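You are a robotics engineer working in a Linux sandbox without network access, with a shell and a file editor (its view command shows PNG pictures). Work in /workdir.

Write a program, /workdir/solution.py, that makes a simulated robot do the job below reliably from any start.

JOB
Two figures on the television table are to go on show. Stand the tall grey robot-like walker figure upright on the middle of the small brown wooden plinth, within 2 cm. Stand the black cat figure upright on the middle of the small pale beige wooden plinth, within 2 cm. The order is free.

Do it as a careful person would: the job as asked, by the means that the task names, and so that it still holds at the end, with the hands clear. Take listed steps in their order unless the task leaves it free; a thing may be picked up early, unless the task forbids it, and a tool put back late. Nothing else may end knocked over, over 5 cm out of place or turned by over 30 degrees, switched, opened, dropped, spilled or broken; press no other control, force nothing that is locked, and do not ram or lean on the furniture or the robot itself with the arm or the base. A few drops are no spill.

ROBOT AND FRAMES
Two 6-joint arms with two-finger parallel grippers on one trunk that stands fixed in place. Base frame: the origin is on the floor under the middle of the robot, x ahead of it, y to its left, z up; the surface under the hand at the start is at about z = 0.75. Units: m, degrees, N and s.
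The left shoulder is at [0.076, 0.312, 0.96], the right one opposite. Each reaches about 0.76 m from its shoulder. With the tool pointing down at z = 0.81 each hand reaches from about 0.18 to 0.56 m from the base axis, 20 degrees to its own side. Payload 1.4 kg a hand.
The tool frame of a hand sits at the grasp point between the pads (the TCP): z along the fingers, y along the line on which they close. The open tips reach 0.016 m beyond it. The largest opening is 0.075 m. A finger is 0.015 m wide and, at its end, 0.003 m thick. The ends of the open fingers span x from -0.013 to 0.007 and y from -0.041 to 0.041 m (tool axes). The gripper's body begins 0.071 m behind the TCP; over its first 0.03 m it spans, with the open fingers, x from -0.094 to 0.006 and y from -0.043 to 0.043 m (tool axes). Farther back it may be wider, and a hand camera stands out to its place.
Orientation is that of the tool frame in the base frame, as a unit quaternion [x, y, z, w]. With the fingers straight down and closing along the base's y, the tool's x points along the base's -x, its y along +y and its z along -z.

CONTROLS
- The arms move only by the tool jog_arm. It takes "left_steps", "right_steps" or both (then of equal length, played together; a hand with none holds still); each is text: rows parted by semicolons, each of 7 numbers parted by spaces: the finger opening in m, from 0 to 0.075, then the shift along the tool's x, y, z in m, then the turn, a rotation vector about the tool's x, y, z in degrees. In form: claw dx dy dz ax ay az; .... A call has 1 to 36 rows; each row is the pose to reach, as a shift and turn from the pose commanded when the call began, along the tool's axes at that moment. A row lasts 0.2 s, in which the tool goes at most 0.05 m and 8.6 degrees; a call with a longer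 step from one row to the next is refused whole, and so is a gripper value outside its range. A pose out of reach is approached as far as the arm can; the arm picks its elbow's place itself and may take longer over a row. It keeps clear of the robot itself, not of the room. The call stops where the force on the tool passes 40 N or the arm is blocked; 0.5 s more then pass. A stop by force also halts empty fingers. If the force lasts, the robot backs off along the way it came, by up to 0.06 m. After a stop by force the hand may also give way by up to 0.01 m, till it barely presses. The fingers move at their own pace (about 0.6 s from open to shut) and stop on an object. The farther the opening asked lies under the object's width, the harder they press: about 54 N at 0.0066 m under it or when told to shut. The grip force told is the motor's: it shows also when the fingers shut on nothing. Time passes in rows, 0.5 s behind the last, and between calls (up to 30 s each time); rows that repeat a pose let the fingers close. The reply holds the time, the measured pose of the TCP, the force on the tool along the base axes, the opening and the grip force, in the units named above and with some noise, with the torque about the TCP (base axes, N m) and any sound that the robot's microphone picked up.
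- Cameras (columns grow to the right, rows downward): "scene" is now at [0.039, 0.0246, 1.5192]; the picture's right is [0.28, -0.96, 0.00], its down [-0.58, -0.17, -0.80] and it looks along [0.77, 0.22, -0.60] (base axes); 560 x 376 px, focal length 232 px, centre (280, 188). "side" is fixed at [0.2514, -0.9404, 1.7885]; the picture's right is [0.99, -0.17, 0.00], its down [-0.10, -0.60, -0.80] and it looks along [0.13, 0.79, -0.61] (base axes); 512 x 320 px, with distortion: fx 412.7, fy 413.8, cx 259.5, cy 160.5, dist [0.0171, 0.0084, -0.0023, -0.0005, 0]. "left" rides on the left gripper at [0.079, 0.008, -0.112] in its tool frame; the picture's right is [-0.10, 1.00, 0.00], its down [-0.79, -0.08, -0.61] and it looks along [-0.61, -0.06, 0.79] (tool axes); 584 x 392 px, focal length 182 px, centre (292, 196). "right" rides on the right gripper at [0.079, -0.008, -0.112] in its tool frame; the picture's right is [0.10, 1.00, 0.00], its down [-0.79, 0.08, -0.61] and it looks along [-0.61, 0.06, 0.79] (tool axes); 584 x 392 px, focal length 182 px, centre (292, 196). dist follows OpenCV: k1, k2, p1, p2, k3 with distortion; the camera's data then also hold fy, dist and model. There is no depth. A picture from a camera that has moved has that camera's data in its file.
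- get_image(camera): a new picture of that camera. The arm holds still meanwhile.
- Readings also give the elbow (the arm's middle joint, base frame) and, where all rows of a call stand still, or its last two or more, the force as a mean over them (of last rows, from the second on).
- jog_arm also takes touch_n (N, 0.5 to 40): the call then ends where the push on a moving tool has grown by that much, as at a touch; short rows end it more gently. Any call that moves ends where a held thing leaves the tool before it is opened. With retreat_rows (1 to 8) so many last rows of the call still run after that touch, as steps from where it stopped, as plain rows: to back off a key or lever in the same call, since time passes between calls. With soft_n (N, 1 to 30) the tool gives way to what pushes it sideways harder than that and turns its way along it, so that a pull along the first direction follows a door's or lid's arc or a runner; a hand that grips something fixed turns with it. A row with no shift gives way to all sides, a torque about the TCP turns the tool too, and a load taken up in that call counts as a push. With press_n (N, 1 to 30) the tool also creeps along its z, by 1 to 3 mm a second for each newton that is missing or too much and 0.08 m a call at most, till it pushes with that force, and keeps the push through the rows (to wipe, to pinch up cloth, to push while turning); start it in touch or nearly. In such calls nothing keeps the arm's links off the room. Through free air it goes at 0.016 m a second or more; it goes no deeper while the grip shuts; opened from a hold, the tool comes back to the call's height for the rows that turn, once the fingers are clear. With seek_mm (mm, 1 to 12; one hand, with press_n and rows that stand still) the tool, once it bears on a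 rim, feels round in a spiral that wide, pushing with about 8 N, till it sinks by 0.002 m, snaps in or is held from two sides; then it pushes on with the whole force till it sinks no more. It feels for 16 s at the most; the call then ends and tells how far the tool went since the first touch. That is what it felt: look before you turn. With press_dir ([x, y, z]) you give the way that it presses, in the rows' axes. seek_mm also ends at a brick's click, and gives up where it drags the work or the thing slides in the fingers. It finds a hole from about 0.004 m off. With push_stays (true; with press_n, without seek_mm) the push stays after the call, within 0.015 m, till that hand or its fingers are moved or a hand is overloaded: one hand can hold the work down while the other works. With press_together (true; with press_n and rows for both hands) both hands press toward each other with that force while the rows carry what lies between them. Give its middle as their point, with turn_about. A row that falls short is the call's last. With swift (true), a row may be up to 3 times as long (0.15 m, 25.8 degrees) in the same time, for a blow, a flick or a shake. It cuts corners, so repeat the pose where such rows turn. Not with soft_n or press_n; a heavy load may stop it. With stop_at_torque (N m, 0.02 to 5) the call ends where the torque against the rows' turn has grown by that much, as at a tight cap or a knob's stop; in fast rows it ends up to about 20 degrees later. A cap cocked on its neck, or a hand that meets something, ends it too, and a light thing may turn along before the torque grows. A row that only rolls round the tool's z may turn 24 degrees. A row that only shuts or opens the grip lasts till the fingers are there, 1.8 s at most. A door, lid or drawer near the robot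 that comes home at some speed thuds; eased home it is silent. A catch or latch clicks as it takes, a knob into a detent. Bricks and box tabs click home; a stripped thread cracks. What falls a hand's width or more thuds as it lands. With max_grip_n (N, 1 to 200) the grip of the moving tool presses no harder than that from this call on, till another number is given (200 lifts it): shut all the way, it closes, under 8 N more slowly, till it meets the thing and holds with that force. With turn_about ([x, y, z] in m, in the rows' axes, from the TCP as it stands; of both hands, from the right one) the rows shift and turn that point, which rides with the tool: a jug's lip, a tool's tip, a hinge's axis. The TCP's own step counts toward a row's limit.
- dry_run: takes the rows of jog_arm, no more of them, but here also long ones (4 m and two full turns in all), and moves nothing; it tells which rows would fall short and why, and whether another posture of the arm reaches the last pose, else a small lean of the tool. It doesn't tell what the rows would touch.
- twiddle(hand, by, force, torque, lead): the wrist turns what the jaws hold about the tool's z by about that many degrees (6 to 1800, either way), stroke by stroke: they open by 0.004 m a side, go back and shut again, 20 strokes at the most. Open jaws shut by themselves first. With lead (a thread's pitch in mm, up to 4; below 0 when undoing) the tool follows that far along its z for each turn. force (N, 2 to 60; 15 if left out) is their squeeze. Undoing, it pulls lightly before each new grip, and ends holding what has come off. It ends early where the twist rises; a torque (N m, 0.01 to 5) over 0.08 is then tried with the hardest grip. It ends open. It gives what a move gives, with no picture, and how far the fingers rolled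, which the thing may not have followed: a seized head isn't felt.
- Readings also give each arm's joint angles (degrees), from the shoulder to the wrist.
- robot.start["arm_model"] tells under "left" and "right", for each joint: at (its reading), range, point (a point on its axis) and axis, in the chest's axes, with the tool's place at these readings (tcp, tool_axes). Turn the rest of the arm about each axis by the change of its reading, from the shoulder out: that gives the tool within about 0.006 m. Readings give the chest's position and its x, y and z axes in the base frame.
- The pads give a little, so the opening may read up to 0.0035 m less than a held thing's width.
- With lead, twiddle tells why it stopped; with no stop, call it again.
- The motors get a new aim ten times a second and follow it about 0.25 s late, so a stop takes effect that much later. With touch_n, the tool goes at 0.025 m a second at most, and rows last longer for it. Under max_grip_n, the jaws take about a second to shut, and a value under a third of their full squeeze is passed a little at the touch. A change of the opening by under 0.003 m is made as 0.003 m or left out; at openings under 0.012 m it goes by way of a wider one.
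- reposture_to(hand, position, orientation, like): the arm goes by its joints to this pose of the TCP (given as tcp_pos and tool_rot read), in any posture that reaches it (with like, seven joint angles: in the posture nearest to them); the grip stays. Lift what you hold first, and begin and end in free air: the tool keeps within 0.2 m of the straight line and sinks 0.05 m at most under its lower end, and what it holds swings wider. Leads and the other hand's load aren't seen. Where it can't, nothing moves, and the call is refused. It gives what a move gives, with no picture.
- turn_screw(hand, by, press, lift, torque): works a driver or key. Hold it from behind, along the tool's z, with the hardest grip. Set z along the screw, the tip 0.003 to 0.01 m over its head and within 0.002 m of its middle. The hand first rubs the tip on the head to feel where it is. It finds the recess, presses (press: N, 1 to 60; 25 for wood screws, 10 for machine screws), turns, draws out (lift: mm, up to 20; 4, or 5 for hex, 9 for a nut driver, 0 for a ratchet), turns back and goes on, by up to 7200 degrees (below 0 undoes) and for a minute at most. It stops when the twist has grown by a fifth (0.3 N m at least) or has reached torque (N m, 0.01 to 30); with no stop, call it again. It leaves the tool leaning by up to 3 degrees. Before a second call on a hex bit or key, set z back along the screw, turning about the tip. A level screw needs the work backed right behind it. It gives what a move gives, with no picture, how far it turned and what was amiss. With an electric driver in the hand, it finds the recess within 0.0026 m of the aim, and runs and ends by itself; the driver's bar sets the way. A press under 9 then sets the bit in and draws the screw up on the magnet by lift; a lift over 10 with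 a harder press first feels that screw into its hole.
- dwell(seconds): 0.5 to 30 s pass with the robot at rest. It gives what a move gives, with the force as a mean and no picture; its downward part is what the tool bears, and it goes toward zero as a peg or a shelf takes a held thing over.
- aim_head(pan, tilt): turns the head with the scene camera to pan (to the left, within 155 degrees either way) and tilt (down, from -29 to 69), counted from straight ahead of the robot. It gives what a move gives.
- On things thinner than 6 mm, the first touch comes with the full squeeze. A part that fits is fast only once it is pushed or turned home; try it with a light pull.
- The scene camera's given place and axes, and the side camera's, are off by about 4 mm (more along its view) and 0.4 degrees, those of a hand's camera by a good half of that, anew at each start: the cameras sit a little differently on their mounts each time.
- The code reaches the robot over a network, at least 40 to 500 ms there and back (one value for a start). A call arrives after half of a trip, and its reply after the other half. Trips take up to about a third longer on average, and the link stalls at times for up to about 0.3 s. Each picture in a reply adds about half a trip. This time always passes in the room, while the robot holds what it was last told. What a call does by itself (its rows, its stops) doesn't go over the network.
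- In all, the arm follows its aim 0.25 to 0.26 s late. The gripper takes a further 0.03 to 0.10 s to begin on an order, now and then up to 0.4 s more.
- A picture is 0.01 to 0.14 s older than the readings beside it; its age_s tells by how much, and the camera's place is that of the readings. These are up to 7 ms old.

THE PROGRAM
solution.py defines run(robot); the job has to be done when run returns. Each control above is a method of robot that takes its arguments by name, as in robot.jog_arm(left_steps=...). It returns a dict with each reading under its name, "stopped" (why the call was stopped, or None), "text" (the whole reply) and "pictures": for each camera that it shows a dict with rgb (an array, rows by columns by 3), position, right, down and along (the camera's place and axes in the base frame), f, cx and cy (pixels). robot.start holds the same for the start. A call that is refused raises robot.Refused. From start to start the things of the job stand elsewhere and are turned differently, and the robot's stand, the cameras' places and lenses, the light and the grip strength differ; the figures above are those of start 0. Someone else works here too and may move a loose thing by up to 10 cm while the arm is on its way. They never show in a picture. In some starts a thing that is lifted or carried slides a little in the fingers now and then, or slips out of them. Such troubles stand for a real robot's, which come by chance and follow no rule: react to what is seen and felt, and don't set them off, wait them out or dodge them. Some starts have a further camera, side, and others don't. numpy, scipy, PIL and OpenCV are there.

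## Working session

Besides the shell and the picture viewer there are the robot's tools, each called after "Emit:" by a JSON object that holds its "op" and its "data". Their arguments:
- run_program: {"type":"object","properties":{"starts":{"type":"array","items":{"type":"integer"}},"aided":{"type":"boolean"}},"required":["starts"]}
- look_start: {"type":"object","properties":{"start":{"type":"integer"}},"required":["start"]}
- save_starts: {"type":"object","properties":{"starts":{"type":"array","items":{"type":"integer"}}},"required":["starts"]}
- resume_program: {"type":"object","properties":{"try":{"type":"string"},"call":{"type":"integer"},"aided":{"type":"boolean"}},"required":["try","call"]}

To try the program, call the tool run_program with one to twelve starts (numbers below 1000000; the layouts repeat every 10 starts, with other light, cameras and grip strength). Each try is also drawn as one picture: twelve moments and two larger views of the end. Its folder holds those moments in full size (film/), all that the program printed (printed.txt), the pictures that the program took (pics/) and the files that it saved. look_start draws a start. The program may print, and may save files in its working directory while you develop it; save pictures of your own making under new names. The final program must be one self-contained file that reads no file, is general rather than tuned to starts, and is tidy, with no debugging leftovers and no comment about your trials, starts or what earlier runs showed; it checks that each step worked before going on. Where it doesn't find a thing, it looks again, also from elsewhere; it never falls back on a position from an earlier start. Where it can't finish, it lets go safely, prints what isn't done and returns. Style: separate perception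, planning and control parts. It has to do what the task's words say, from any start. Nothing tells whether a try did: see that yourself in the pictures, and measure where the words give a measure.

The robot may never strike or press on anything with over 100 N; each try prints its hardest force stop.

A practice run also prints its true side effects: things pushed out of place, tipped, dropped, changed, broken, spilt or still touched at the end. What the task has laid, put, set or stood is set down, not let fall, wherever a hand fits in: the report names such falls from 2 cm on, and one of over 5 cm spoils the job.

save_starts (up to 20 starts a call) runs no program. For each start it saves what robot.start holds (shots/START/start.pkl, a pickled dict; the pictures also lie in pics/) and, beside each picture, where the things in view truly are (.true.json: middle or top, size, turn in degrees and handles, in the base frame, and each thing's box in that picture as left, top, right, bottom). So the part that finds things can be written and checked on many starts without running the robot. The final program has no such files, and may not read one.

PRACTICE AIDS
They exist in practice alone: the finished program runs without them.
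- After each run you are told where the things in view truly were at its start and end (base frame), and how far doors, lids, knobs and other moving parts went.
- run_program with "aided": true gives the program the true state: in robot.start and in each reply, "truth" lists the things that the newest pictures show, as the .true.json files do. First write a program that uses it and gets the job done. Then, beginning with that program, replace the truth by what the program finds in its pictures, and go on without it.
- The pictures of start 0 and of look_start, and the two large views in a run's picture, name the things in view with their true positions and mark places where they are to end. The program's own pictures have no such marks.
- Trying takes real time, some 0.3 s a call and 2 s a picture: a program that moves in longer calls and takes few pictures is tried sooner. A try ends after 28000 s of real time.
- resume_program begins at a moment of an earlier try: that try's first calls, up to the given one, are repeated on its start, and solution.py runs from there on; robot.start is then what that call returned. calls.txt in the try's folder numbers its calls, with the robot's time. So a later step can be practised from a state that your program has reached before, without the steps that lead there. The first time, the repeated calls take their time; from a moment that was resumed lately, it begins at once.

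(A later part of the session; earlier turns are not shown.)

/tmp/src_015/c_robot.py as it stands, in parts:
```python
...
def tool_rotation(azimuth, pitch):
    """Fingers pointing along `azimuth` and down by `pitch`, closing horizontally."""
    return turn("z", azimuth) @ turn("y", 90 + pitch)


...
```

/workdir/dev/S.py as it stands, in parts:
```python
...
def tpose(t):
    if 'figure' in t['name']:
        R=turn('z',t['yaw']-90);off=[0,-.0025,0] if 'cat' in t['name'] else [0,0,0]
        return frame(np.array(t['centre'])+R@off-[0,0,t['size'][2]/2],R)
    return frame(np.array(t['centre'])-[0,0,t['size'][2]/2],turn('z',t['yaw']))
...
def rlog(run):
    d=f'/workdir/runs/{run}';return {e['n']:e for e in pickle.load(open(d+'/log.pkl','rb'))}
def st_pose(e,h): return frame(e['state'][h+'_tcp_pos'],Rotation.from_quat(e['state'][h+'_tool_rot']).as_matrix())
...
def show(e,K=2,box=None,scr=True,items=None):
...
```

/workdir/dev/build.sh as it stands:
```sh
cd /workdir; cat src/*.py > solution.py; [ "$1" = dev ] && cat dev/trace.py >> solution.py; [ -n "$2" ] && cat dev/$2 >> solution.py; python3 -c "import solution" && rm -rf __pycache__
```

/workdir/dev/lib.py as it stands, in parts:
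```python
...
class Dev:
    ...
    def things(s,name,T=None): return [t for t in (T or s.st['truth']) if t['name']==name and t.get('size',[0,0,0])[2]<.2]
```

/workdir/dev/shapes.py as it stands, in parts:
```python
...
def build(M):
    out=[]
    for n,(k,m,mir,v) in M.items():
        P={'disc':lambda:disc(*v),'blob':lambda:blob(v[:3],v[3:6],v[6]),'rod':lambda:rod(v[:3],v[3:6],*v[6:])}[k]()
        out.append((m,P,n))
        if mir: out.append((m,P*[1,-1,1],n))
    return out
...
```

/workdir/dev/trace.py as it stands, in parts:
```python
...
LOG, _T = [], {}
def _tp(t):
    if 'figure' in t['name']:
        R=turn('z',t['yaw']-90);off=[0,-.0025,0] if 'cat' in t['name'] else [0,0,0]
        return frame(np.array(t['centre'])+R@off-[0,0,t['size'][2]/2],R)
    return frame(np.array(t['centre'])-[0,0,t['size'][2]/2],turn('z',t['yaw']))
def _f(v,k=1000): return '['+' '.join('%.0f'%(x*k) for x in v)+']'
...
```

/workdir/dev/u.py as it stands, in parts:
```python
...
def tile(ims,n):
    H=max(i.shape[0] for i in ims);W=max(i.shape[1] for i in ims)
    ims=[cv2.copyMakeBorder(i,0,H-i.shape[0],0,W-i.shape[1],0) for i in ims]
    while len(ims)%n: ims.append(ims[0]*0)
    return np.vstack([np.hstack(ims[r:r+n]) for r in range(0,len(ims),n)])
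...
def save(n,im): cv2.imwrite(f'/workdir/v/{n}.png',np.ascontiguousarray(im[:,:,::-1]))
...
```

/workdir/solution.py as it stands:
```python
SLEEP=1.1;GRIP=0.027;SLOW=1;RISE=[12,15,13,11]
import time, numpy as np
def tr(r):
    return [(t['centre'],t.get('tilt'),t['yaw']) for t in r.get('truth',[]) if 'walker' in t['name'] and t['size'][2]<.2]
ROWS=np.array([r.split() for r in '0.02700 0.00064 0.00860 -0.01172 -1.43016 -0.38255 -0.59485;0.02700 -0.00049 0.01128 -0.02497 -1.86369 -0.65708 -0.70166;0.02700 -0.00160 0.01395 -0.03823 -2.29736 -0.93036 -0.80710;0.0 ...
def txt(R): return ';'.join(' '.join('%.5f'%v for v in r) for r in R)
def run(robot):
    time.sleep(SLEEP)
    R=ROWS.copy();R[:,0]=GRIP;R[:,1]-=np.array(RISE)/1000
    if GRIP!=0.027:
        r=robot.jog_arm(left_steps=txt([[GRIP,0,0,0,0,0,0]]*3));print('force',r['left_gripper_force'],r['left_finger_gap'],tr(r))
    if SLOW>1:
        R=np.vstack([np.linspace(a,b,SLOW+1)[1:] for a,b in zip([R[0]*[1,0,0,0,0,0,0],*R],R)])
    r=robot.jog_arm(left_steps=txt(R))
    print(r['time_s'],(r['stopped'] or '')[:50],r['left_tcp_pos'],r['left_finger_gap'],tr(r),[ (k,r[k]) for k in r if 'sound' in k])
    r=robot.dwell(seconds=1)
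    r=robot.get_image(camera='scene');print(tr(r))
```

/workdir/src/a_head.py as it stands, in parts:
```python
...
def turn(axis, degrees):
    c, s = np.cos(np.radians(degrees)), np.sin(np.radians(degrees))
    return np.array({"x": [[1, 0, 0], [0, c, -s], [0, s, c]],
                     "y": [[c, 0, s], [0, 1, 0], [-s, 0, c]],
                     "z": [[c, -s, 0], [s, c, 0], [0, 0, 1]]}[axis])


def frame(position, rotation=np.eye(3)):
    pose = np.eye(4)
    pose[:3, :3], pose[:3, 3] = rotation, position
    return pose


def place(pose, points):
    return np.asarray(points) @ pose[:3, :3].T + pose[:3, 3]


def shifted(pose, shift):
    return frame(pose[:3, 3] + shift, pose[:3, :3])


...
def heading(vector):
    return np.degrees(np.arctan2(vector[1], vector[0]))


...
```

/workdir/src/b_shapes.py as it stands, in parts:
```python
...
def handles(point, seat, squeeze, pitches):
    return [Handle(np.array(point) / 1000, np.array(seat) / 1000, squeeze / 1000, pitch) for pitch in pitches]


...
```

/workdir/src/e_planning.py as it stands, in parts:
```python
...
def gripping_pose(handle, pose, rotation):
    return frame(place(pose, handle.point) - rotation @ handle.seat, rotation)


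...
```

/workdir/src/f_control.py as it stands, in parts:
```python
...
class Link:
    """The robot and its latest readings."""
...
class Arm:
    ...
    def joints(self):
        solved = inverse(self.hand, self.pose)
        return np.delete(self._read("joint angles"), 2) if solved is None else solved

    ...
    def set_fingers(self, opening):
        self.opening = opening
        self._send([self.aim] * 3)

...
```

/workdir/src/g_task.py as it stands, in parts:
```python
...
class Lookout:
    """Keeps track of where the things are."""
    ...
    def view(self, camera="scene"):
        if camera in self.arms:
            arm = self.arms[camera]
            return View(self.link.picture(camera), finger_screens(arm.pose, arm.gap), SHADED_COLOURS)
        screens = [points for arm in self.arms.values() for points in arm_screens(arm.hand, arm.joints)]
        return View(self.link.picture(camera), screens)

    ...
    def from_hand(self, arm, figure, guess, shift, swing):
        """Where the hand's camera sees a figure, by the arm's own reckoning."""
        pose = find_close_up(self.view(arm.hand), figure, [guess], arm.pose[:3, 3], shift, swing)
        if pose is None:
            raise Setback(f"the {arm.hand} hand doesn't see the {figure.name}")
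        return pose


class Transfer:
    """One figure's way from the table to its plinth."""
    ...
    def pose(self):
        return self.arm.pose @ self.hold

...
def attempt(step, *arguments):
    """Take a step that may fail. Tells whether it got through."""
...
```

```bash
cd /workdir/dev; cat > t2.py <<'E'
from S import *
ims=[]
for r,n in (('021_start103',117),('021_start104',None),('015_start13',177),('015_start13',142),('016_start12',83),('019_start46',31)):
    L=rlog(r)
    if n is None: n=27
    while not(L[n]['control']=='get_image' and L[n]['args']['camera']=='left'): n-=1
    ims.append(show(L[n],K=3,box=(220,150,370,330),scr=False,items=[]));print(r,n)
save(tile(ims,3),'slipgrips') if False else None
import inspect;print(inspect.getsource(save),inspect.getsource(tile))
cv2.imwrite('/workdir/v/slipgrips.png',np.vstack([np.hstack(ims[:3]),np.hstack(ims[3:])])[...,::-1])
E
python3 t2.py
```

```text
021_start103 117
021_start104 26
015_start13 176
015_start13 141
016_start12 82
019_start46 30
def save(n,im): cv2.imwrite(f'/workdir/v/{n}.png',np.ascontiguousarray(im[:,:,::-1]))
 def tile(ims,n):
    H=max(i.shape[0] for i in ims);W=max(i.shape[1] for i in ims)
    ims=[cv2.copyMakeBorder(i,0,H-i.shape[0],0,W-i.shape[1],0) for i in ims]
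    while len(ims)%n: ims.append(ims[0]*0)
    return np.vstack([np.hstack(ims[r:r+n]) for r in range(0,len(ims),n)])
```

View /workdir/v/slipgrips.png

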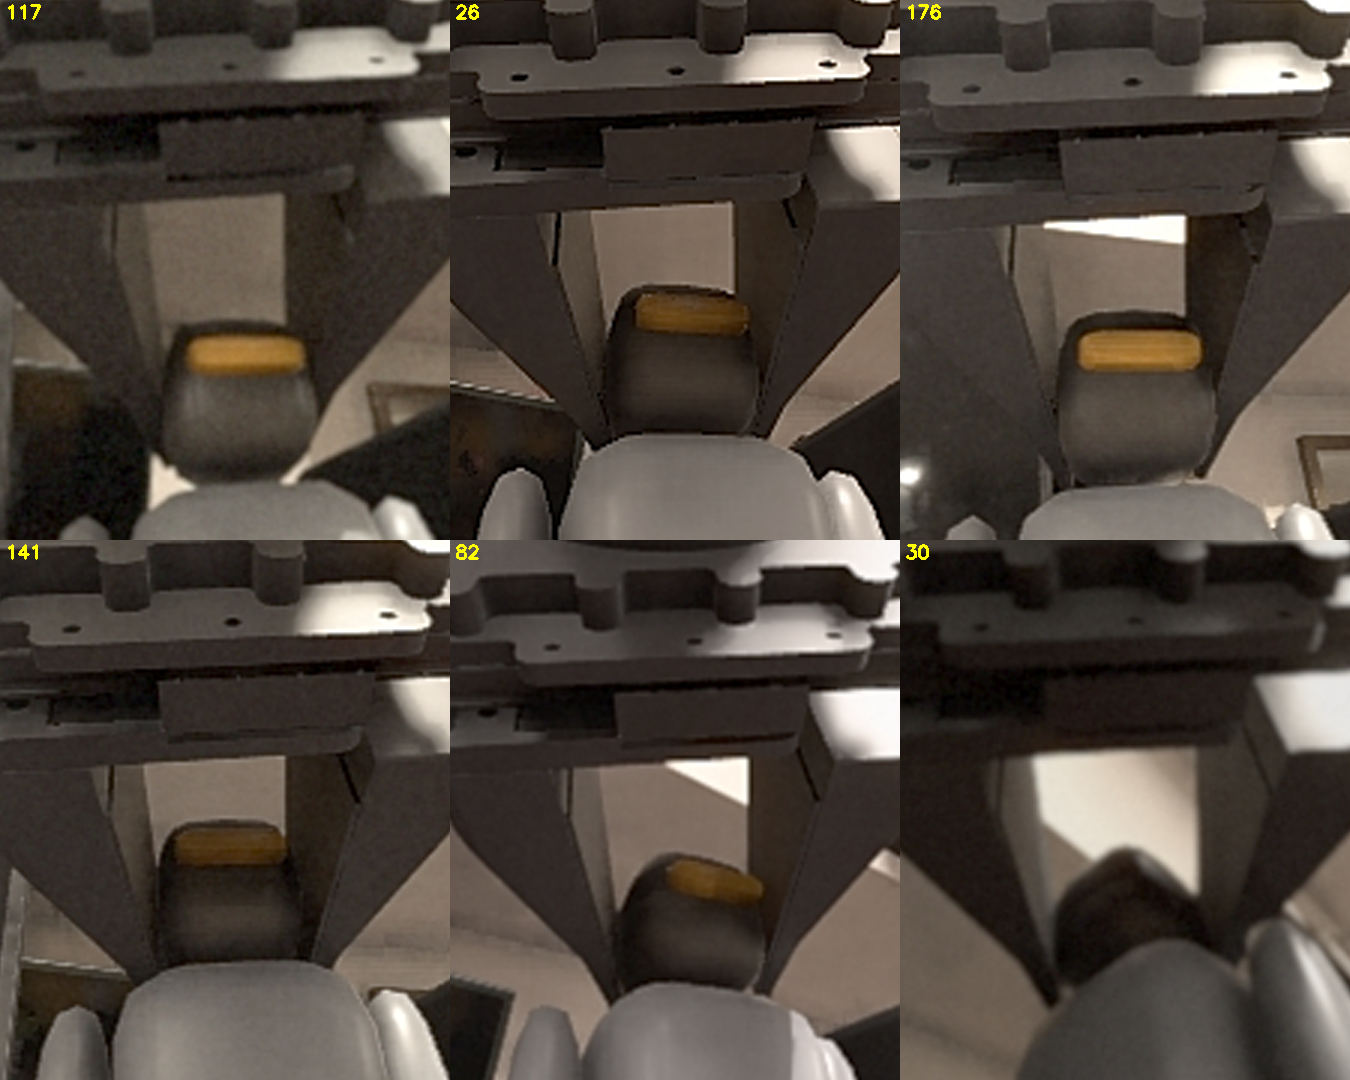

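```bash
cd /workdir; cat > dev/hook2.py <<'E'

# resume 021_start103 at call 112: regrip with other seat, lift, carry
def _w(link):
    t=[t for t in link.readings.get('truth',[]) if 'walker' in t['name'] and t['size'][2]<.2 and t['centre'][1]<.6][0];return t
def _run(robot):
    time.sleep(SLEEP)
    link=Link(robot);arms={h:Arm(link,h) for h in SIDE};arm=arms['left'];_T['link']=link;_T['n']=0
    arm.aim=arm.joints+np.array([1,14,-24,14,1,-3])/10;arm.slack=np.array([1,1,-1,1,1,-1])*DEAD_BAND
    lo=Lookout(link,arms);lo.eye=lo.view().eye
    lo.things={WALKER:_tp(_w(link)),BROWN_PLINTH:frame([.42,.25,TABLE_Z]),CAT:frame([.421,.062,PLINTH_TOP],turn('z',-153)),BEIGE_PLINTH:frame([.419,.063,TABLE_Z])}
    h=WALKER.handles[0]._replace(seat=np.array(SEAT)/1000,squeeze=SQ/1000)
    t=Transfer(lo,Grip(0,WALKER,'left',h,arm.pose));figure=WALKER
    seen=shifted(lo.things[WALKER],[-.007,-.008,.014])
    for _ in range(3):
        seen=lo.from_hand(arm,figure,seen,.004,1.5)
        goal=gripping_pose(h,seen,turn('z',-18)@turn('y',PITCH-12)@turn('z',18)@arm.pose[:3,:3] if _==0 else arm.pose[:3,:3])
        if _ and np.linalg.norm(goal[:3,3]-arm.pose[:3,3])<.003: break
        arm.go(goal)
    arm.set_fingers(h.squeeze);seen=lo.from_hand(arm,figure,seen,.003,1.5)
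    t.grasp=np.linalg.inv(arm.pose)@seen;t.hold=np.linalg.inv(arm.pose)@lo.things[WALKER]
    print('seat',_f(place(t.grasp,h.point)),'gap',arm.gap,'J3 %.0f'%arm.joints[2])
    if not(attempt(t.lift) and attempt(t.carry)): pass
    lo.view();w=_w(link);print('END',w['centre'],w['tilt'],w['yaw'])
E
cat > dev/mk2.sh <<'E'
cd /workdir; sh dev/build.sh dev hook2.py; echo "$1" >> solution.py
E
sh dev/mk2.sh "SLEEP=0;SEAT=[-6,0,-6];SQ=27;PITCH=12"
```

```text
(no output)
```

Emit:
{"op": "resume_program", "data": {"try": "021_start103", "call": 112, "aided": true}}

```text
start 103: the program ran to its end; ended at 170 s after 18 calls; force stops 0; side effects: none; picture: runs/033_start103/film.png
truly, at the start (base frame, m): walker figure middle [0.69, 0.095, 1.049], turned -100.0 degrees; plinth middle [0.42, 0.25, 0.966], turned 0.0 degrees; cat figure middle [0.536, 0.022, 1.032], turned -82.0 degrees; plinth middle [0.419, 0.063, 0.966], turned 84.0 degrees; sticky note pad middle [0.325, -0.46, 0.753], turned -70.0 degrees; remote control power key middle [0.514, -0.127, 0.976], slid to -0.0 (shut 0.0, open 0.003); remote control input key middle [0.551, -0.134, 0.976], slid to -0.0 (shut 0.0, open 0.003); remote control middle [0.585, -0.14, 0.963], turned 80.0 degrees; remote control louder key middle [0.585, -0.14, 0.976], slid to -0.0 (shut 0.0, open 0.003); tent card middle [0.437, 0.64, 0.987], turned -35.0 degrees; disc mailer middle [0.455, -0.54, 0.756], turned 2.0 degrees; remote control quieter key middle [0.619, -0.146, 0.976], slid to -0.0 (shut 0.0, open 0.003); tent card middle [0.525, 0.38, 0.978], turned -35.0 degrees; sticky note pad middle [0.322, -0.57, 0.753], turned -115.0 degrees; walker figure middle [0.398, 0.799, 1.059],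 turned -70.0 degrees; television speaker volume knob middle [0.692, -0.131, 1.09], turned to 135.0 degrees (shut 0.0, open 270.0)
truly, at the end (base frame, m): walker figure middle [0.638, 0.133, 1.049], turned -100.0 degrees; plinth middle [0.42, 0.25, 0.966], turned 0.0 degrees; cat figure middle [0.421, 0.062, 1.054], turned -63.0 degrees; plinth middle [0.419, 0.063, 0.966], turned 84.0 degrees; television power key middle [0.761, 0.205, 1.013], slid to -0.0 (shut 0.0, open 0.003); television speaker volume knob middle [0.692, -0.131, 1.09], turned to 135.0 degrees (shut 0.0, open 270.0); television speaker middle [0.775, -0.075, 1.057], turned -84.0 degrees; tent card middle [0.525, 0.38, 0.978], turned -35.0 degrees; remote control input key middle [0.551, -0.134, 0.976], slid to -0.0 (shut 0.0, open 0.003); remote control louder key middle [0.585, -0.14, 0.976], slid to -0.0 (shut 0.0, open 0.003); remote control power key middle [0.514, -0.127, 0.976], slid to -0.0 (shut 0.0, open 0.003); remote control quieter key middle [0.619, -0.146, 0.976], slid to -0.0 (shut 0.0, open 0.003); remote control middle [0.585, -0.14, 0.963], turned 80.0 degrees; mains cord middle [0.927, 0.172, 0.983]; preview monitor middle [1.05, 0.253, 1.127], turned -82.0 degrees
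truly, parts that move: remote control power key slides from 0 (shut) to 3 (open) mm: -0 at the start, -0 to -0 on the way, -0 at the end; remote control input key slides from 0 (shut) to 3 (open) mm: -0 at the start, -0 to -0 on the way, -0 at the end; remote control louder key slides from 0 (shut) to 3 (open) mm: -0 at the start, -0 to -0 on the way, -0 at the end; remote control quieter key slides from 0 (shut) to 3 (open) mm: -0 at the start, -0 to -0 on the way, -0 at the end; television speaker volume knob turns from 0 (shut) to 270 (open) degrees: 135 at the start, 135 to 135 on the way, 135 at the end; television power key slides from 0 (shut) to 3 (open) mm: -0 at the start, -0 to -0 on the way, -0 at the end
seat [-5 -1 -4] gap 0.0325 J3 45
#17 t170   ! stopped stopped in row 4 (left hand): the held thing left the tool; the commanded pose is now the measured one
Setback: the fingers don't hold the walker.
END [0.638, 0.133, 1.049] 0 -100.0 | calls 18 cpu 3 wall 59
```

```bash
cd /workdir; grep -v "fit\|search" runs/033_start103/trace.txt | cut -c1-150; sh dev/mk2.sh "SLEEP=0.37;SEAT=[-6,0,-6];SQ=27;PITCH=12"
```

```text
#2 t154    hand walker score 2.08 d [3 2 -3] lean 1.4 err [-7 -5 11] tilt 0
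#6 t158   go (4 calls) left at [692 89 1130] off [0 2 1] 0.1deg J3 44 lag [2 -15 8 -7 5 -2] F [8 -3 2]
#7 t158    hand walker score 2.11 d [-1 1 2] lean 1.2 err [-7 -5 13] tilt 0
#8 t161   set_fingers (1 calls) gap 0.0325 at [690 90 1132]
#9 t161    hand walker score 2.25 d [0 -0 -1] lean 2.4 err [-9 -3 13] tilt 0
seat [-5 -1 -4] gap 0.0325 J3 45
#9 t161 Transfer.lift
#11 t165   go (1 calls) left at [677 97 1157] off [1 3 -1] 0.3deg J3 44 lag [-2 -20 -22 -23 -1 -2] F [9 -3 -2]
#13 t165   look (2 calls) head in hand [-5 -1 -4] gap 32.5 foot [679 101 980] lean 0.1 err [3 1 2] tilt 0
#13 t165 Transfer.carry
#14 t167   go (1 calls) left at [634 121 1157] off [-1 -1 -1] 0.6deg J3 66 lag [-2 -21 -10 -40 1 3] F [13 -4 4]
#16 t167   look (2 calls) head in hand [-5 -1 -4] gap 32.5 foot [631 126 980] lean 0.5 err [0 2 1] tilt 1
#17 t170   ! stopped stopped in row 4 (left hand): the held thing left the tool; the commanded pose is now the measured one
Setback: the fingers don't hold the walker.
END [0.638, 0.133, 1.049] 0 -100.0
```

Emit:
{"op": "resume_program", "data": {"try": "021_start103", "call": 112, "aided": true}}

```text
start 103: the program ran to its end; ended at 185 s after 38 calls; force stops 0; side effects: figure tall is still touched; picture: runs/034_start103/film.png
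truly, at the start (base frame, m): walker figure middle [0.69, 0.095, 1.049], turned -100.0 degrees; plinth middle [0.42, 0.25, 0.966], turned 0.0 degrees; cat figure middle [0.536, 0.022, 1.032], turned -82.0 degrees; plinth middle [0.419, 0.063, 0.966], turned 84.0 degrees; sticky note pad middle [0.325, -0.46, 0.753], turned -70.0 degrees; remote control power key middle [0.514, -0.127, 0.976], slid to -0.0 (shut 0.0, open 0.003); remote control input key middle [0.551, -0.134, 0.976], slid to -0.0 (shut 0.0, open 0.003); remote control middle [0.585, -0.14, 0.963], turned 80.0 degrees; remote control louder key middle [0.585, -0.14, 0.976], slid to -0.0 (shut 0.0, open 0.003); tent card middle [0.437, 0.64, 0.987], turned -35.0 degrees; disc mailer middle [0.455, -0.54, 0.756], turned 2.0 degrees; remote control quieter key middle [0.619, -0.146, 0.976], slid to -0.0 (shut 0.0, open 0.003); tent card middle [0.525, 0.38, 0.978], turned -35.0 degrees; sticky note pad middle [0.322, -0.57, 0.753], turned -115.0 degrees; walker figure middle [0.398, 0.799, 1.059], turned -70.0 degrees; television speaker volume knob middle [0.692, -0.131, 1.09], turned to 135.0 degrees (shut 0.0, open 270.0)
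truly, at the end (base frame, m): walker figure middle [0.419, 0.246, 1.088], turned -90.0 degrees; plinth middle [0.42, 0.25, 0.966], turned 0.0 degrees; cat figure middle [0.421, 0.062, 1.054], turned -63.0 degrees; plinth middle [0.419, 0.063, 0.966], turned 84.0 degrees; tent card middle [0.525, 0.38, 0.978], turned -35.0 degrees; television power key middle [0.761, 0.205, 1.013], slid to -0.0 (shut 0.0, open 0.003); remote control power key middle [0.514, -0.127, 0.976], slid to -0.0 (shut 0.0, open 0.003); remote control input key middle [0.551, -0.134, 0.976], slid to -0.0 (shut 0.0, open 0.003); remote control louder key middle [0.585, -0.14, 0.976], slid to -0.0 (shut 0.0, open 0.003)
truly, parts that move: remote control power key slides from 0 (shut) to 3 (open) mm: -0 at the start, -0 to -0 on the way, -0 at the end; remote control input key slides from 0 (shut) to 3 (open) mm: -0 at the start, -0 to -0 on the way, -0 at the end; remote control louder key slides from 0 (shut) to 3 (open) mm: -0 at the start, -0 to -0 on the way, -0 at the end; remote control quieter key slides from 0 (shut) to 3 (open) mm: -0 at the start, -0 to -0 on the way, -0 at the end; television speaker volume knob turns from 0 (shut) to 270 (open) degrees: 135 at the start, 135 to 135 on the way, 135 at the end; television power key slides from 0 (shut) to 3 (open) mm: -0 at the start, -0 to -0 on the way, -0 at the end
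seat [-8 0 -10] gap 0.0317 J3 44
END [0.419, 0.246, 1.088] 0 -90.0 | calls 38 cpu 6 wall 112
```

```bash
cd /workdir; sh dev/mk2.sh "SLEEP=0.81;SEAT=[-5,0,-5];SQ=27;PITCH=12"
```

```text
(no output)
```

Emit:
{"op": "resume_program", "data": {"try": "021_start103", "call": 112, "aided": true}}

```text
start 103: the program ran to its end; ended at 165 s after 10 calls; force stops 0; side effects: none; picture: runs/035_start103/film.png
truly, at the start (base frame, m): walker figure middle [0.69, 0.095, 1.049], turned -100.0 degrees; plinth middle [0.42, 0.25, 0.966], turned 0.0 degrees; cat figure middle [0.536, 0.022, 1.032], turned -82.0 degrees; plinth middle [0.419, 0.063, 0.966], turned 84.0 degrees; sticky note pad middle [0.325, -0.46, 0.753], turned -70.0 degrees; remote control power key middle [0.514, -0.127, 0.976], slid to -0.0 (shut 0.0, open 0.003); remote control input key middle [0.551, -0.134, 0.976], slid to -0.0 (shut 0.0, open 0.003); remote control middle [0.585, -0.14, 0.963], turned 80.0 degrees; remote control louder key middle [0.585, -0.14, 0.976], slid to -0.0 (shut 0.0, open 0.003); tent card middle [0.437, 0.64, 0.987], turned -35.0 degrees; disc mailer middle [0.455, -0.54, 0.756], turned 2.0 degrees; remote control quieter key middle [0.619, -0.146, 0.976], slid to -0.0 (shut 0.0, open 0.003); tent card middle [0.525, 0.38, 0.978], turned -35.0 degrees; sticky note pad middle [0.322, -0.57, 0.753], turned -115.0 degrees; walker figure middle [0.398, 0.799, 1.059], turned -70.0 degrees; television speaker volume knob middle [0.692, -0.131, 1.09], turned to 135.0 degrees (shut 0.0, open 270.0)
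truly, at the end (base frame, m): walker figure middle [0.684, 0.099, 1.049], turned -102.0 degrees; plinth middle [0.42, 0.25, 0.966], turned 0.0 degrees; cat figure middle [0.421, 0.062, 1.054], turned -63.0 degrees; plinth middle [0.419, 0.063, 0.966], turned 84.0 degrees; television power key middle [0.761, 0.205, 1.013], slid to -0.0 (shut 0.0, open 0.003); television speaker middle [0.775, -0.075, 1.057], turned -84.0 degrees; television speaker volume knob middle [0.692, -0.131, 1.09], turned to 135.0 degrees (shut 0.0, open 270.0); remote control quieter key middle [0.619, -0.146, 0.976], slid to -0.0 (shut 0.0, open 0.003); mains cord middle [0.927, 0.172, 0.983]; remote control louder key middle [0.585, -0.14, 0.976], slid to -0.0 (shut 0.0, open 0.003); remote control input key middle [0.551, -0.134, 0.976], slid to -0.0 (shut 0.0, open 0.003); remote control middle [0.585, -0.14, 0.963], turned 80.0 degrees; remote control power key middle [0.514, -0.127, 0.976], slid to -0.0 (shut 0.0, open 0.003); tent card middle [0.525, 0.38, 0.978], turned -35.0 degrees; preview monitor middle [1.05, 0.253, 1.127], turned -82.0 degrees
truly, parts that move: remote control power key slides from 0 (shut) to 3 (open) mm: -0 at the start, -0 to -0 on the way, -0 at the end; remote control input key slides from 0 (shut) to 3 (open) mm: -0 at the start, -0 to -0 on the way, -0 at the end; remote control louder key slides from 0 (shut) to 3 (open) mm: -0 at the start, -0 to -0 on the way, -0 at the end; remote control quieter key slides from 0 (shut) to 3 (open) mm: -0 at the start, -0 to -0 on the way, -0 at the end; television speaker volume knob turns from 0 (shut) to 270 (open) degrees: 135 at the start, 135 to 135 on the way, 135 at the end; television power key slides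 from 0 (shut) to 3 (open) mm: -0 at the start, -0 to -0 on the way, -0 at the end
seat [-7 -1 -6] gap 0.0323 J3 44
#9 t164   ! stopped stopped in row 4 (left hand): the held thing left the tool; the commanded pose is now the measured one
Setback: the fingers don't hold the walker.
END [0.684, 0.099, 1.049] 0 -102.0 | calls 10 cpu 3 wall 40
```

```bash
cd /workdir; sh dev/mk2.sh "SLEEP=1.23;SEAT=[-6,0,-7];SQ=27;PITCH=12"
```

```text
(no output)
```

Emit:
{"op": "resume_program", "data": {"try": "021_start103", "call": 112, "aided": true}}

```text
start 103: the program ran to its end; ended at 178 s after 30 calls; force stops 0; side effects: figure tall is still touched; picture: runs/036_start103/film.png
truly, at the start (base frame, m): walker figure middle [0.69, 0.095, 1.049], turned -100.0 degrees; plinth middle [0.42, 0.25, 0.966], turned 0.0 degrees; cat figure middle [0.536, 0.022, 1.032], turned -82.0 degrees; plinth middle [0.419, 0.063, 0.966], turned 84.0 degrees; sticky note pad middle [0.325, -0.46, 0.753], turned -70.0 degrees; remote control power key middle [0.514, -0.127, 0.976], slid to -0.0 (shut 0.0, open 0.003); remote control input key middle [0.551, -0.134, 0.976], slid to -0.0 (shut 0.0, open 0.003); remote control middle [0.585, -0.14, 0.963], turned 80.0 degrees; remote control louder key middle [0.585, -0.14, 0.976], slid to -0.0 (shut 0.0, open 0.003); tent card middle [0.437, 0.64, 0.987], turned -35.0 degrees; disc mailer middle [0.455, -0.54, 0.756], turned 2.0 degrees; remote control quieter key middle [0.619, -0.146, 0.976], slid to -0.0 (shut 0.0, open 0.003); tent card middle [0.525, 0.38, 0.978], turned -35.0 degrees; sticky note pad middle [0.322, -0.57, 0.753], turned -115.0 degrees; walker figure middle [0.398, 0.799, 1.059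], turned -70.0 degrees; television speaker volume knob middle [0.692, -0.131, 1.09], turned to 135.0 degrees (shut 0.0, open 270.0)
truly, at the end (base frame, m): walker figure middle [0.418, 0.243, 1.09], turned -92.0 degrees; plinth middle [0.42, 0.25, 0.966], turned 0.0 degrees; cat figure middle [0.421, 0.062, 1.054], turned -63.0 degrees; plinth middle [0.419, 0.063, 0.966], turned 84.0 degrees; tent card middle [0.525, 0.38, 0.978], turned -35.0 degrees; television power key middle [0.761, 0.205, 1.013], slid to -0.0 (shut 0.0, open 0.003); remote control power key middle [0.514, -0.127, 0.976], slid to -0.0 (shut 0.0, open 0.003); remote control input key middle [0.551, -0.134, 0.976], slid to -0.0 (shut 0.0, open 0.003); remote control louder key middle [0.585, -0.14, 0.976], slid to -0.0 (shut 0.0, open 0.003)
truly, parts that move: remote control power key slides from 0 (shut) to 3 (open) mm: -0 at the start, -0 to -0 on the way, -0 at the end; remote control input key slides from 0 (shut) to 3 (open) mm: -0 at the start, -0 to -0 on the way, -0 at the end; remote control louder key slides from 0 (shut) to 3 (open) mm: -0 at the start, -0 to -0 on the way, -0 at the end; remote control quieter key slides from 0 (shut) to 3 (open) mm: -0 at the start, -0 to -0 on the way, -0 at the end; television speaker volume knob turns from 0 (shut) to 270 (open) degrees: 135 at the start, 135 to 135 on the way, 135 at the end; television power key slides from 0 (shut) to 3 (open) mm: -0 at the start, -0 to -0 on the way, -0 at the end
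seat [-9 -1 -9] gap 0.0321 J3 44
END [0.418, 0.243, 1.09] 1 -92.0 | calls 30 cpu 4 wall 98
```

```bash
cd /workdir; for f in runs/01[6-9]*/trace.txt runs/02[01]*/trace.txt; do awk -v f=$(basename $(dirname $f)) '/PLAN/{p=$4;q=$9} /set_fingers/{g=$7} /Transfer.take/{n=0} / look /&&!n++{match($0,/hand \[[^]]*\]/);print p,q,substr($0,RSTART+6,RLENGTH-7),g*1000}' $f; done | sort -k1,1 -k2,2n | awk '{k=$1" "$2; a[k]=a[k]" ("$3","$5";"int($6)")"} END{for(k in a) print k,a[k]}' | sort; grep -h "seat\| look" runs/03[46]*/trace.txt | cut -c1-110
```

```text
cat 25  (-1,-8;44) (-3,-8;45) (-3,-6;46) (-4,-9;46) (-4,-6;44) (-4,-10;43) (-5,-6;44) (-6,-9;41)
cat 32  (-0,-12;45) (-0,-2;47) (-0,-7;43) (-1,-3;46) (-1,-8;41) (-1,-8;45) (-1,-6;44) (-2,-6;42) (-2,-5;46) (-2,-5;45) (-2,-5;47) (-2,-7;42) (-3,-7;46) (-3,-8;46) (-3,-6;45) (-3,-7;45) (-3,-7;46) (-3,-6;43) (-3,-7;43) (-3,-5;42) (-3,-8;44) (-3,-4;45) (-3,-5;42) (-4,-7;46) (-4,-6;45) (-4,-7;44) (-4,-5;41) (-5,-5;46) (-5,-6;42) (-6,-6;42) (-6,-6;45) (-6,-9;45) (-7,-10;41) (1,8;45) (1,-7;46) (1,-6;42) (1,-8;42) (1,-6;42) (19,2;42) (8,7;45)
walker -0  (-0,-7;36) (-0,-3;37) (-1,-8;33) (-2,-5;37) (-3,-6;36) (-5,-2;36) (1,-10;35) (1,-6;33)
walker -6  (-0,-8;34) (-0,-10;35) (-0,-5;37) (-2,-2;34) (-2,-6;35) (-3,-4;37) (-3,-7;34) (-4,-4;38) (-5,-9;37) (-5,-6;38) (0,-9;34) (0,-4;34) (1,-4;34) (1,-3;36) (1,-6;37) (2,-10;34) (2,-10;35) (2,-7;37) (2,-7;37)
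walker 12  (-0,-6;31) (-1,-11;33) (-2,-6;33) (-3,6;36) (-4,-8;32) (-4,-7;37) (-5,-6;35) (-5,-6;34) (4,-4;32)
walker 6  (-0,-3;38) (-1,-4;32) (-1,-9;36) (-2,-9;33) (-2,-8;32) (-2,-8;33) (-3,-5;33) (-3,-5;36) (-3,-9;35) (-5,-8;35) (0,-1;32) (1,-5;35) (1,-7;35)
seat [-8 0 -10] gap 0.0317 J3 44
#19 t170   look (2 calls) head in hand [-8 0 -10] gap 31.7 foot [673 101 972] lean 1.5 err [-2 1 4] tilt 2
#22 t173   look (2 calls) head in hand [-8 0 -10] gap 31.7 foot [627 124 981] lean 0.2 err [0 3 3] tilt 1
#25 t175   look (2 calls) head in hand [-8 0 -10] gap 31.7 foot [585 152 985] lean 0.1 err [-2 2 2] tilt 0
#28 t177   look (2 calls) head in hand [-8 0 -10] gap 31.7 foot [550 179 981] lean 0.2 err [1 3 1] tilt 0
#31 t179   look (2 calls) head in hand [-8 0 -10] gap 31.7 foot [524 188 989] lean 0.8 err [2 1 1] tilt 1
#34 t181   look (2 calls) head in hand [-8 0 -10] gap 31.7 foot [494 206 997] lean 0.1 err [1 3 1] tilt 0
#37 t184   look (2 calls) head in hand [-8 0 -10] gap 31.5 foot [419 249 995] lean 0.1 err [-0 3 1] tilt 0
seat [-9 -1 -9] gap 0.0321 J3 44
#11 t164   look (2 calls) head in hand [-9 -1 -9] gap 32.1 foot [679 99 977] lean 0.2 err [2 0 2] tilt 0
#14 t167   look (2 calls) head in hand [-9 -1 -9] gap 32.1 foot [630 125 982] lean 0.4 err [1 2 1] tilt 1
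#17 t169   look (2 calls) head in hand [-9 -1 -9] gap 31.7 foot [594 152 982] lean 0.2 err [2 4 0] tilt 1
#20 t171   look (2 calls) head in hand [-9 -1 -9] gap 31.7 foot [549 172 982] lean 0.3 err [2 3 1] tilt 1
#23 t173   look (2 calls) head in hand [-9 -1 -9] gap 31.7 foot [525 190 990] lean 0.6 err [3 4 -0] tilt 1
#26 t175   look (2 calls) head in hand [-9 -1 -9] gap 31.7 foot [492 208 995] lean 0.0 err [2 4 -0] tilt 1
#29 t177   look (2 calls) head in hand [-9 -1 -9] gap 31.7 foot [417 249 995] lean 0.3 err [-1 6 -1] tilt 1
```

```bash
cd /workdir/dev; cat > t3.py <<'E'
from S import *
L=rlog('021_start100')
ims=[show(L[n],K=2,box=(190,70,400,330),scr=False) for n in (15,19,21,24,27,31)]
save('c100',tile(ims,3))
E
python3 t3.py; grep "search cat" ../runs/021_start100/trace.txt | cut -c1-120
```

```text
#9 t12    search cat 1.65/1.00 [569 103] y-16 1.64/1.00 [570 103] y-15 1.30/1.00 [570 99] y15 
#14 t25    search cat 1.78/0.34 [569 101] y-2 1.35/0.39 [569 104] y-41 0.82/0.50 [591 111] y-131 
#18 t30    search cat 1.61/0.17 [569 102] y-3 0.99/0.23 [571 103] y-101 0.45/0.16 [569 103] y-159 
#64 t81    search cat 1.63/0.89 [466 78] y-34 1.14/0.91 [467 78] y-92 0.94/0.89 [471 75] y9 
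#123 t134    search cat 1.65/0.92 [467 78] y-35 1.17/0.91 [467 79] y-92 0.97/0.93 [467 74] y15 
```

View /workdir/v/c100.png

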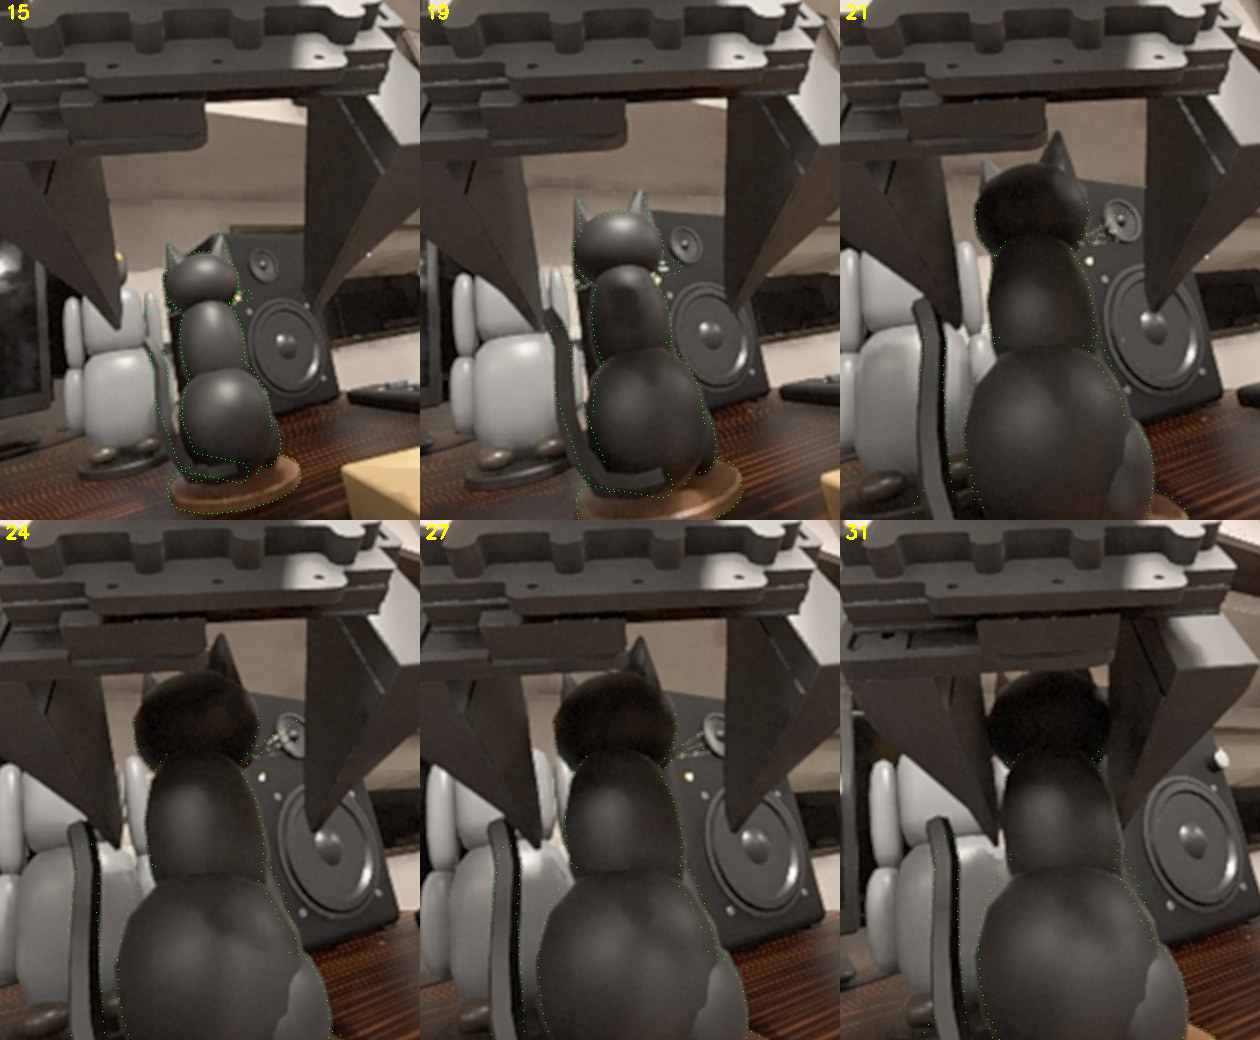

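```bash
cd /workdir/dev; cat > tail.py <<'E'
from S import *
import re
out=[]
for d in sorted(sum((glob.glob(f'/workdir/runs/{p}*') for p in sys.argv[1:]),[])):
    r=os.path.basename(d)
    if not os.path.exists(d+'/log.pkl'): continue
    L=rlog(r);T=open(d+'/trace.txt').read().split('\n');cur=None
    def cat(n):
        while n>0:
            t=[t for t in L[n]['reply'].get('truth') or [] if t['name']=='cat figure']
            if t: return t[0]
            n-=1
    for l in T:
        m=re.match(r'#(\d+) t\d+ PLAN (\w+) (\w+)',l)
        if m: cur=(int(m[1]),m[3]) if m[2]=='cat' else None
        m=re.match(r'#(\d+) t\d+ +set_fingers',l)
        if m and cur:
            n=int(m[1]);a,b,c=cat(cur[0]),cat(n-1),cat(n+1);h=cur[1];cur=None
            if not a or a['tilt']>3: continue
            tool=st_pose(L[n],h);az=heading(tool[:3,2]);pitch=np.degrees(np.arcsin(-tool[2,2]))
            P=tpose(a);g=gripping_pose(CAT.handles[0],P,tool_rotation(az,pitch))
            x,y,z=place(np.linalg.inv(g)@P,[-.016,.035,.081])*1000
            f=lambda b:'%3.0fmm %4.0fdeg t%d'%(1000*np.hypot(*(np.array(b['centre'])-a['centre'])[:2]),(b['yaw']-a['yaw']+180)%360-180,b['tilt'])
            out.append((np.degrees(np.arctan2(y,z)),'%-13s tail %4.0f %4.0f %4.0f | open %s | shut %s'%(r,x,y,z,f(b),f(c))))
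for _,l in sorted(out): print(l)
E
python3 tail.py 016 017 019
```

```text
019_start12   tail   21  -33  -21 | open   0mm    0deg t0 | shut   3mm   -2deg t4
017_start22   tail   20  -33  -21 | open   0mm    0deg t0 | shut   1mm   -1deg t7
016_start12   tail   21  -33  -21 | open   0mm    0deg t0 | shut   4mm   -1deg t2
019_start22   tail   20  -34  -21 | open   0mm    0deg t0 | shut   2mm   -1deg t6
016_start22   tail   22  -33  -20 | open   1mm    0deg t0 | shut   1mm   -1deg t7
016_start13   tail  -12   -6   35 | open   0mm    0deg t0 | shut   3mm    0deg t2
016_start23   tail  -12   -6   35 | open   0mm    0deg t0 | shut   1mm    0deg t1
019_start13   tail  -12   -6   35 | open   0mm    0deg t0 | shut   2mm    1deg t2
017_start37   tail  -13    9   34 | open   0mm    0deg t0 | shut   5mm   -1deg t4
016_start27   tail  -15    9   34 | open   0mm    0deg t0 | shut   4mm    0deg t4
016_start20   tail   20   34  -22 | open  12mm  -13deg t0 | shut  13mm  -14deg t0
016_start21   tail   20   32  -24 | open   5mm   -4deg t0 | shut   8mm   -5deg t1
017_start1    tail   22   31  -24 | open   0mm    0deg t0 | shut   1mm    0deg t0
016_start1    tail   22   31  -24 | open   0mm    0deg t0 | shut   0mm    0deg t0
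017_start31   tail   21   31  -25 | open   0mm    0deg t0 | shut   0mm    0deg t0
016_start24   tail   27   20  -31 | open   0mm    0deg t0 | shut   1mm    0deg t0
016_start28   tail   28   18  -31 | open   0mm    0deg t0 | shut   1mm   -1deg t2
017_start28   tail   28   17  -32 | open   0mm    0deg t0 | shut   4mm   -2deg t1
019_start28   tail   29   17  -31 | open   0mm    0deg t0 | shut   4mm   -2deg t0
017_start36   tail   31    9  -32 | open   0mm    0deg t0 | shut   3mm    0deg t2
016_start26   tail   32    9  -31 | open   0mm    0deg t0 | shut   5mm    0deg t1
019_start26   tail   31    9  -32 | open   0mm    0deg t0 | shut   5mm    0deg t2
017_start46   tail   31    9  -33 | open   0mm    0deg t0 | shut   4mm    0deg t1
019_start46   tail   31    9  -32 | open   0mm    0deg t0 | shut   5mm   -1deg t2
017_start26   tail   31    9  -32 | open   0mm    0deg t0 | shut   5mm    0deg t1
016_start25   tail   27    2  -38 | open   0mm    0deg t0 | shut   4mm    0deg t1
```

```bash
cd /workdir; for f in runs/01[69]*/trace.txt runs/021*/trace.txt; do awk '/PLAN/{p=$4} / lower /{z=$NF;sub(/\]/,"",z)} /let_go/{on=1} on&&/set_fingers/{y=$NF;sub(/\]/,"",y);print p,y-z;on=0}' $f; done | sort -k1,1 -k2,2n | awk '{a[$1]=a[$1]" "$2} END{for(k in a) print k,a[k]}'
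for f in runs/021*/trace.txt; do awk -v f=$(basename $(dirname $f)) '/PLAN/{p=$4;s=""} /fit scene/{s=$9"/"$7" "$15" "$16} / look /{o=o" | "s;s=""} /Transfer.carry/{o=""} /let_go/{print substr(f,10),p,substr(o,length(o)-85)}' $f; done
```

```text
cat  -8 -6 -5 -4 -3 -3 -2 -2 -2 -2 -2 -2 -1 -1 -1 -1 -1 -1 -1 -1 -1 -1 0 0 0 0 0 0
walker  -11 -8 -8 -7 -7 -6 -6 -5 -4 -4 -3 -3 -3 -3 -3 -2 -2 -2 -2 -1 -1 -1 -1 0 0 0
100 cat  | 0.21/1.76 [-1 -1 | 0.14/1.24 [-9 1 | 0.13/1.17 [3 -5 | 0.12/1.08 [1 2
100 walker .54/2.30 [-1 2 | 0.54/2.19 [-0 0 | 0.45/2.08 [-3 0 | 0.43/2.10 [-0 3 | 0.46/2.22 [0 -3
101 cat  | 0.46/2.07 [2 -2 | 0.44/1.91 [-2 1 | 0.28/1.42 [2 -0 | 0.28/1.61 [-2 -0
101 walker  0.46/2.25 [2 1 | 0.47/2.35 [-0 0 | 0.40/2.18 [-2 1 | 0.40/2.21 [1 1 | 0.39/2.41 [1 -1
102 cat  | 0.26/1.27 [-2 -0 | 0.21/1.40 [-0 -0
102 walker .57/2.02 [-0 -1 | 0.55/2.10 [-0 0 | 0.53/2.19 [1 0 | 0.42/2.12 [-0 -2 | 0.41/2.24 [2 1
103 cat  | 0.19/0.79 [3 -2 | 0.18/0.76 [-1 -1 | 0.16/0.62 [1 -1
104 walker 0.40/2.15 [-1 -2 | 0.54/2.05 [0 4 | 0.57/2.24 [0 -0 | 0.45/1.94 [1 1 | 0.45/2.13 [1 -1
104 cat  | 0.35/1.99 [2 -1 | 0.27/1.95 [-1 2 | 0.25/2.12 [-2 3
105 cat  | 0.15/1.10 [-4 -0 | 0.16/0.97 [-0 2 | 0.14/1.17 [3 -1
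105 walker 47/2.29 [-2 -0 | 0.46/2.30 [1 1 | 0.37/2.06 [-3 -0 | 0.36/2.10 [-0 0 | 0.38/2.18 [0 -0
106 walker 1.76 [1 -0 | 0.42/1.76 [-2 -0 | 0.40/1.74 [-1 -1 | 0.39/1.73 [-2 -1 | 0.40/1.97 [-1 -0
106 cat  | 0.21/2.08 [1 1 | 0.20/2.22 [-0 2 | 0.11/1.65 [-3 4 | 0.08/2.01 [-0 7
107 cat  | 0.17/1.69 [-2 -1 | 0.16/1.73 [0 0 | 0.15/1.68 [1 -0
107 walker 0.40/2.11 [1 2 | 0.44/2.28 [1 -2 | 0.36/2.12 [-2 -2 | 0.37/2.21 [-1 0 | 0.37/2.29 [1 1
108 cat  | 0.28/2.17 [1 -1 | 0.18/1.48 [-0 1 | 0.17/1.32 [-0 -1 | 0.16/1.15 [2 0
108 walker .41/2.21 [-1 0 | 0.38/2.21 [-0 0 | 0.33/2.09 [-0 -0 | 0.33/2.18 [-2 1 | 0.35/2.26 [3 1
109 walker .53/2.04 [1 1 | 0.52/2.02 [0 -0 | 0.54/1.93 [1 -1 | 0.39/2.03 [-1 1 | 0.38/2.11 [-0 -1
109 cat 0.28/2.04 [2 -2 | 0.26/2.18 [0 -0 | 0.24/2.36 [-1 0 | 0.14/1.86 [0 -1 | 0.14/2.23 [2 1
```

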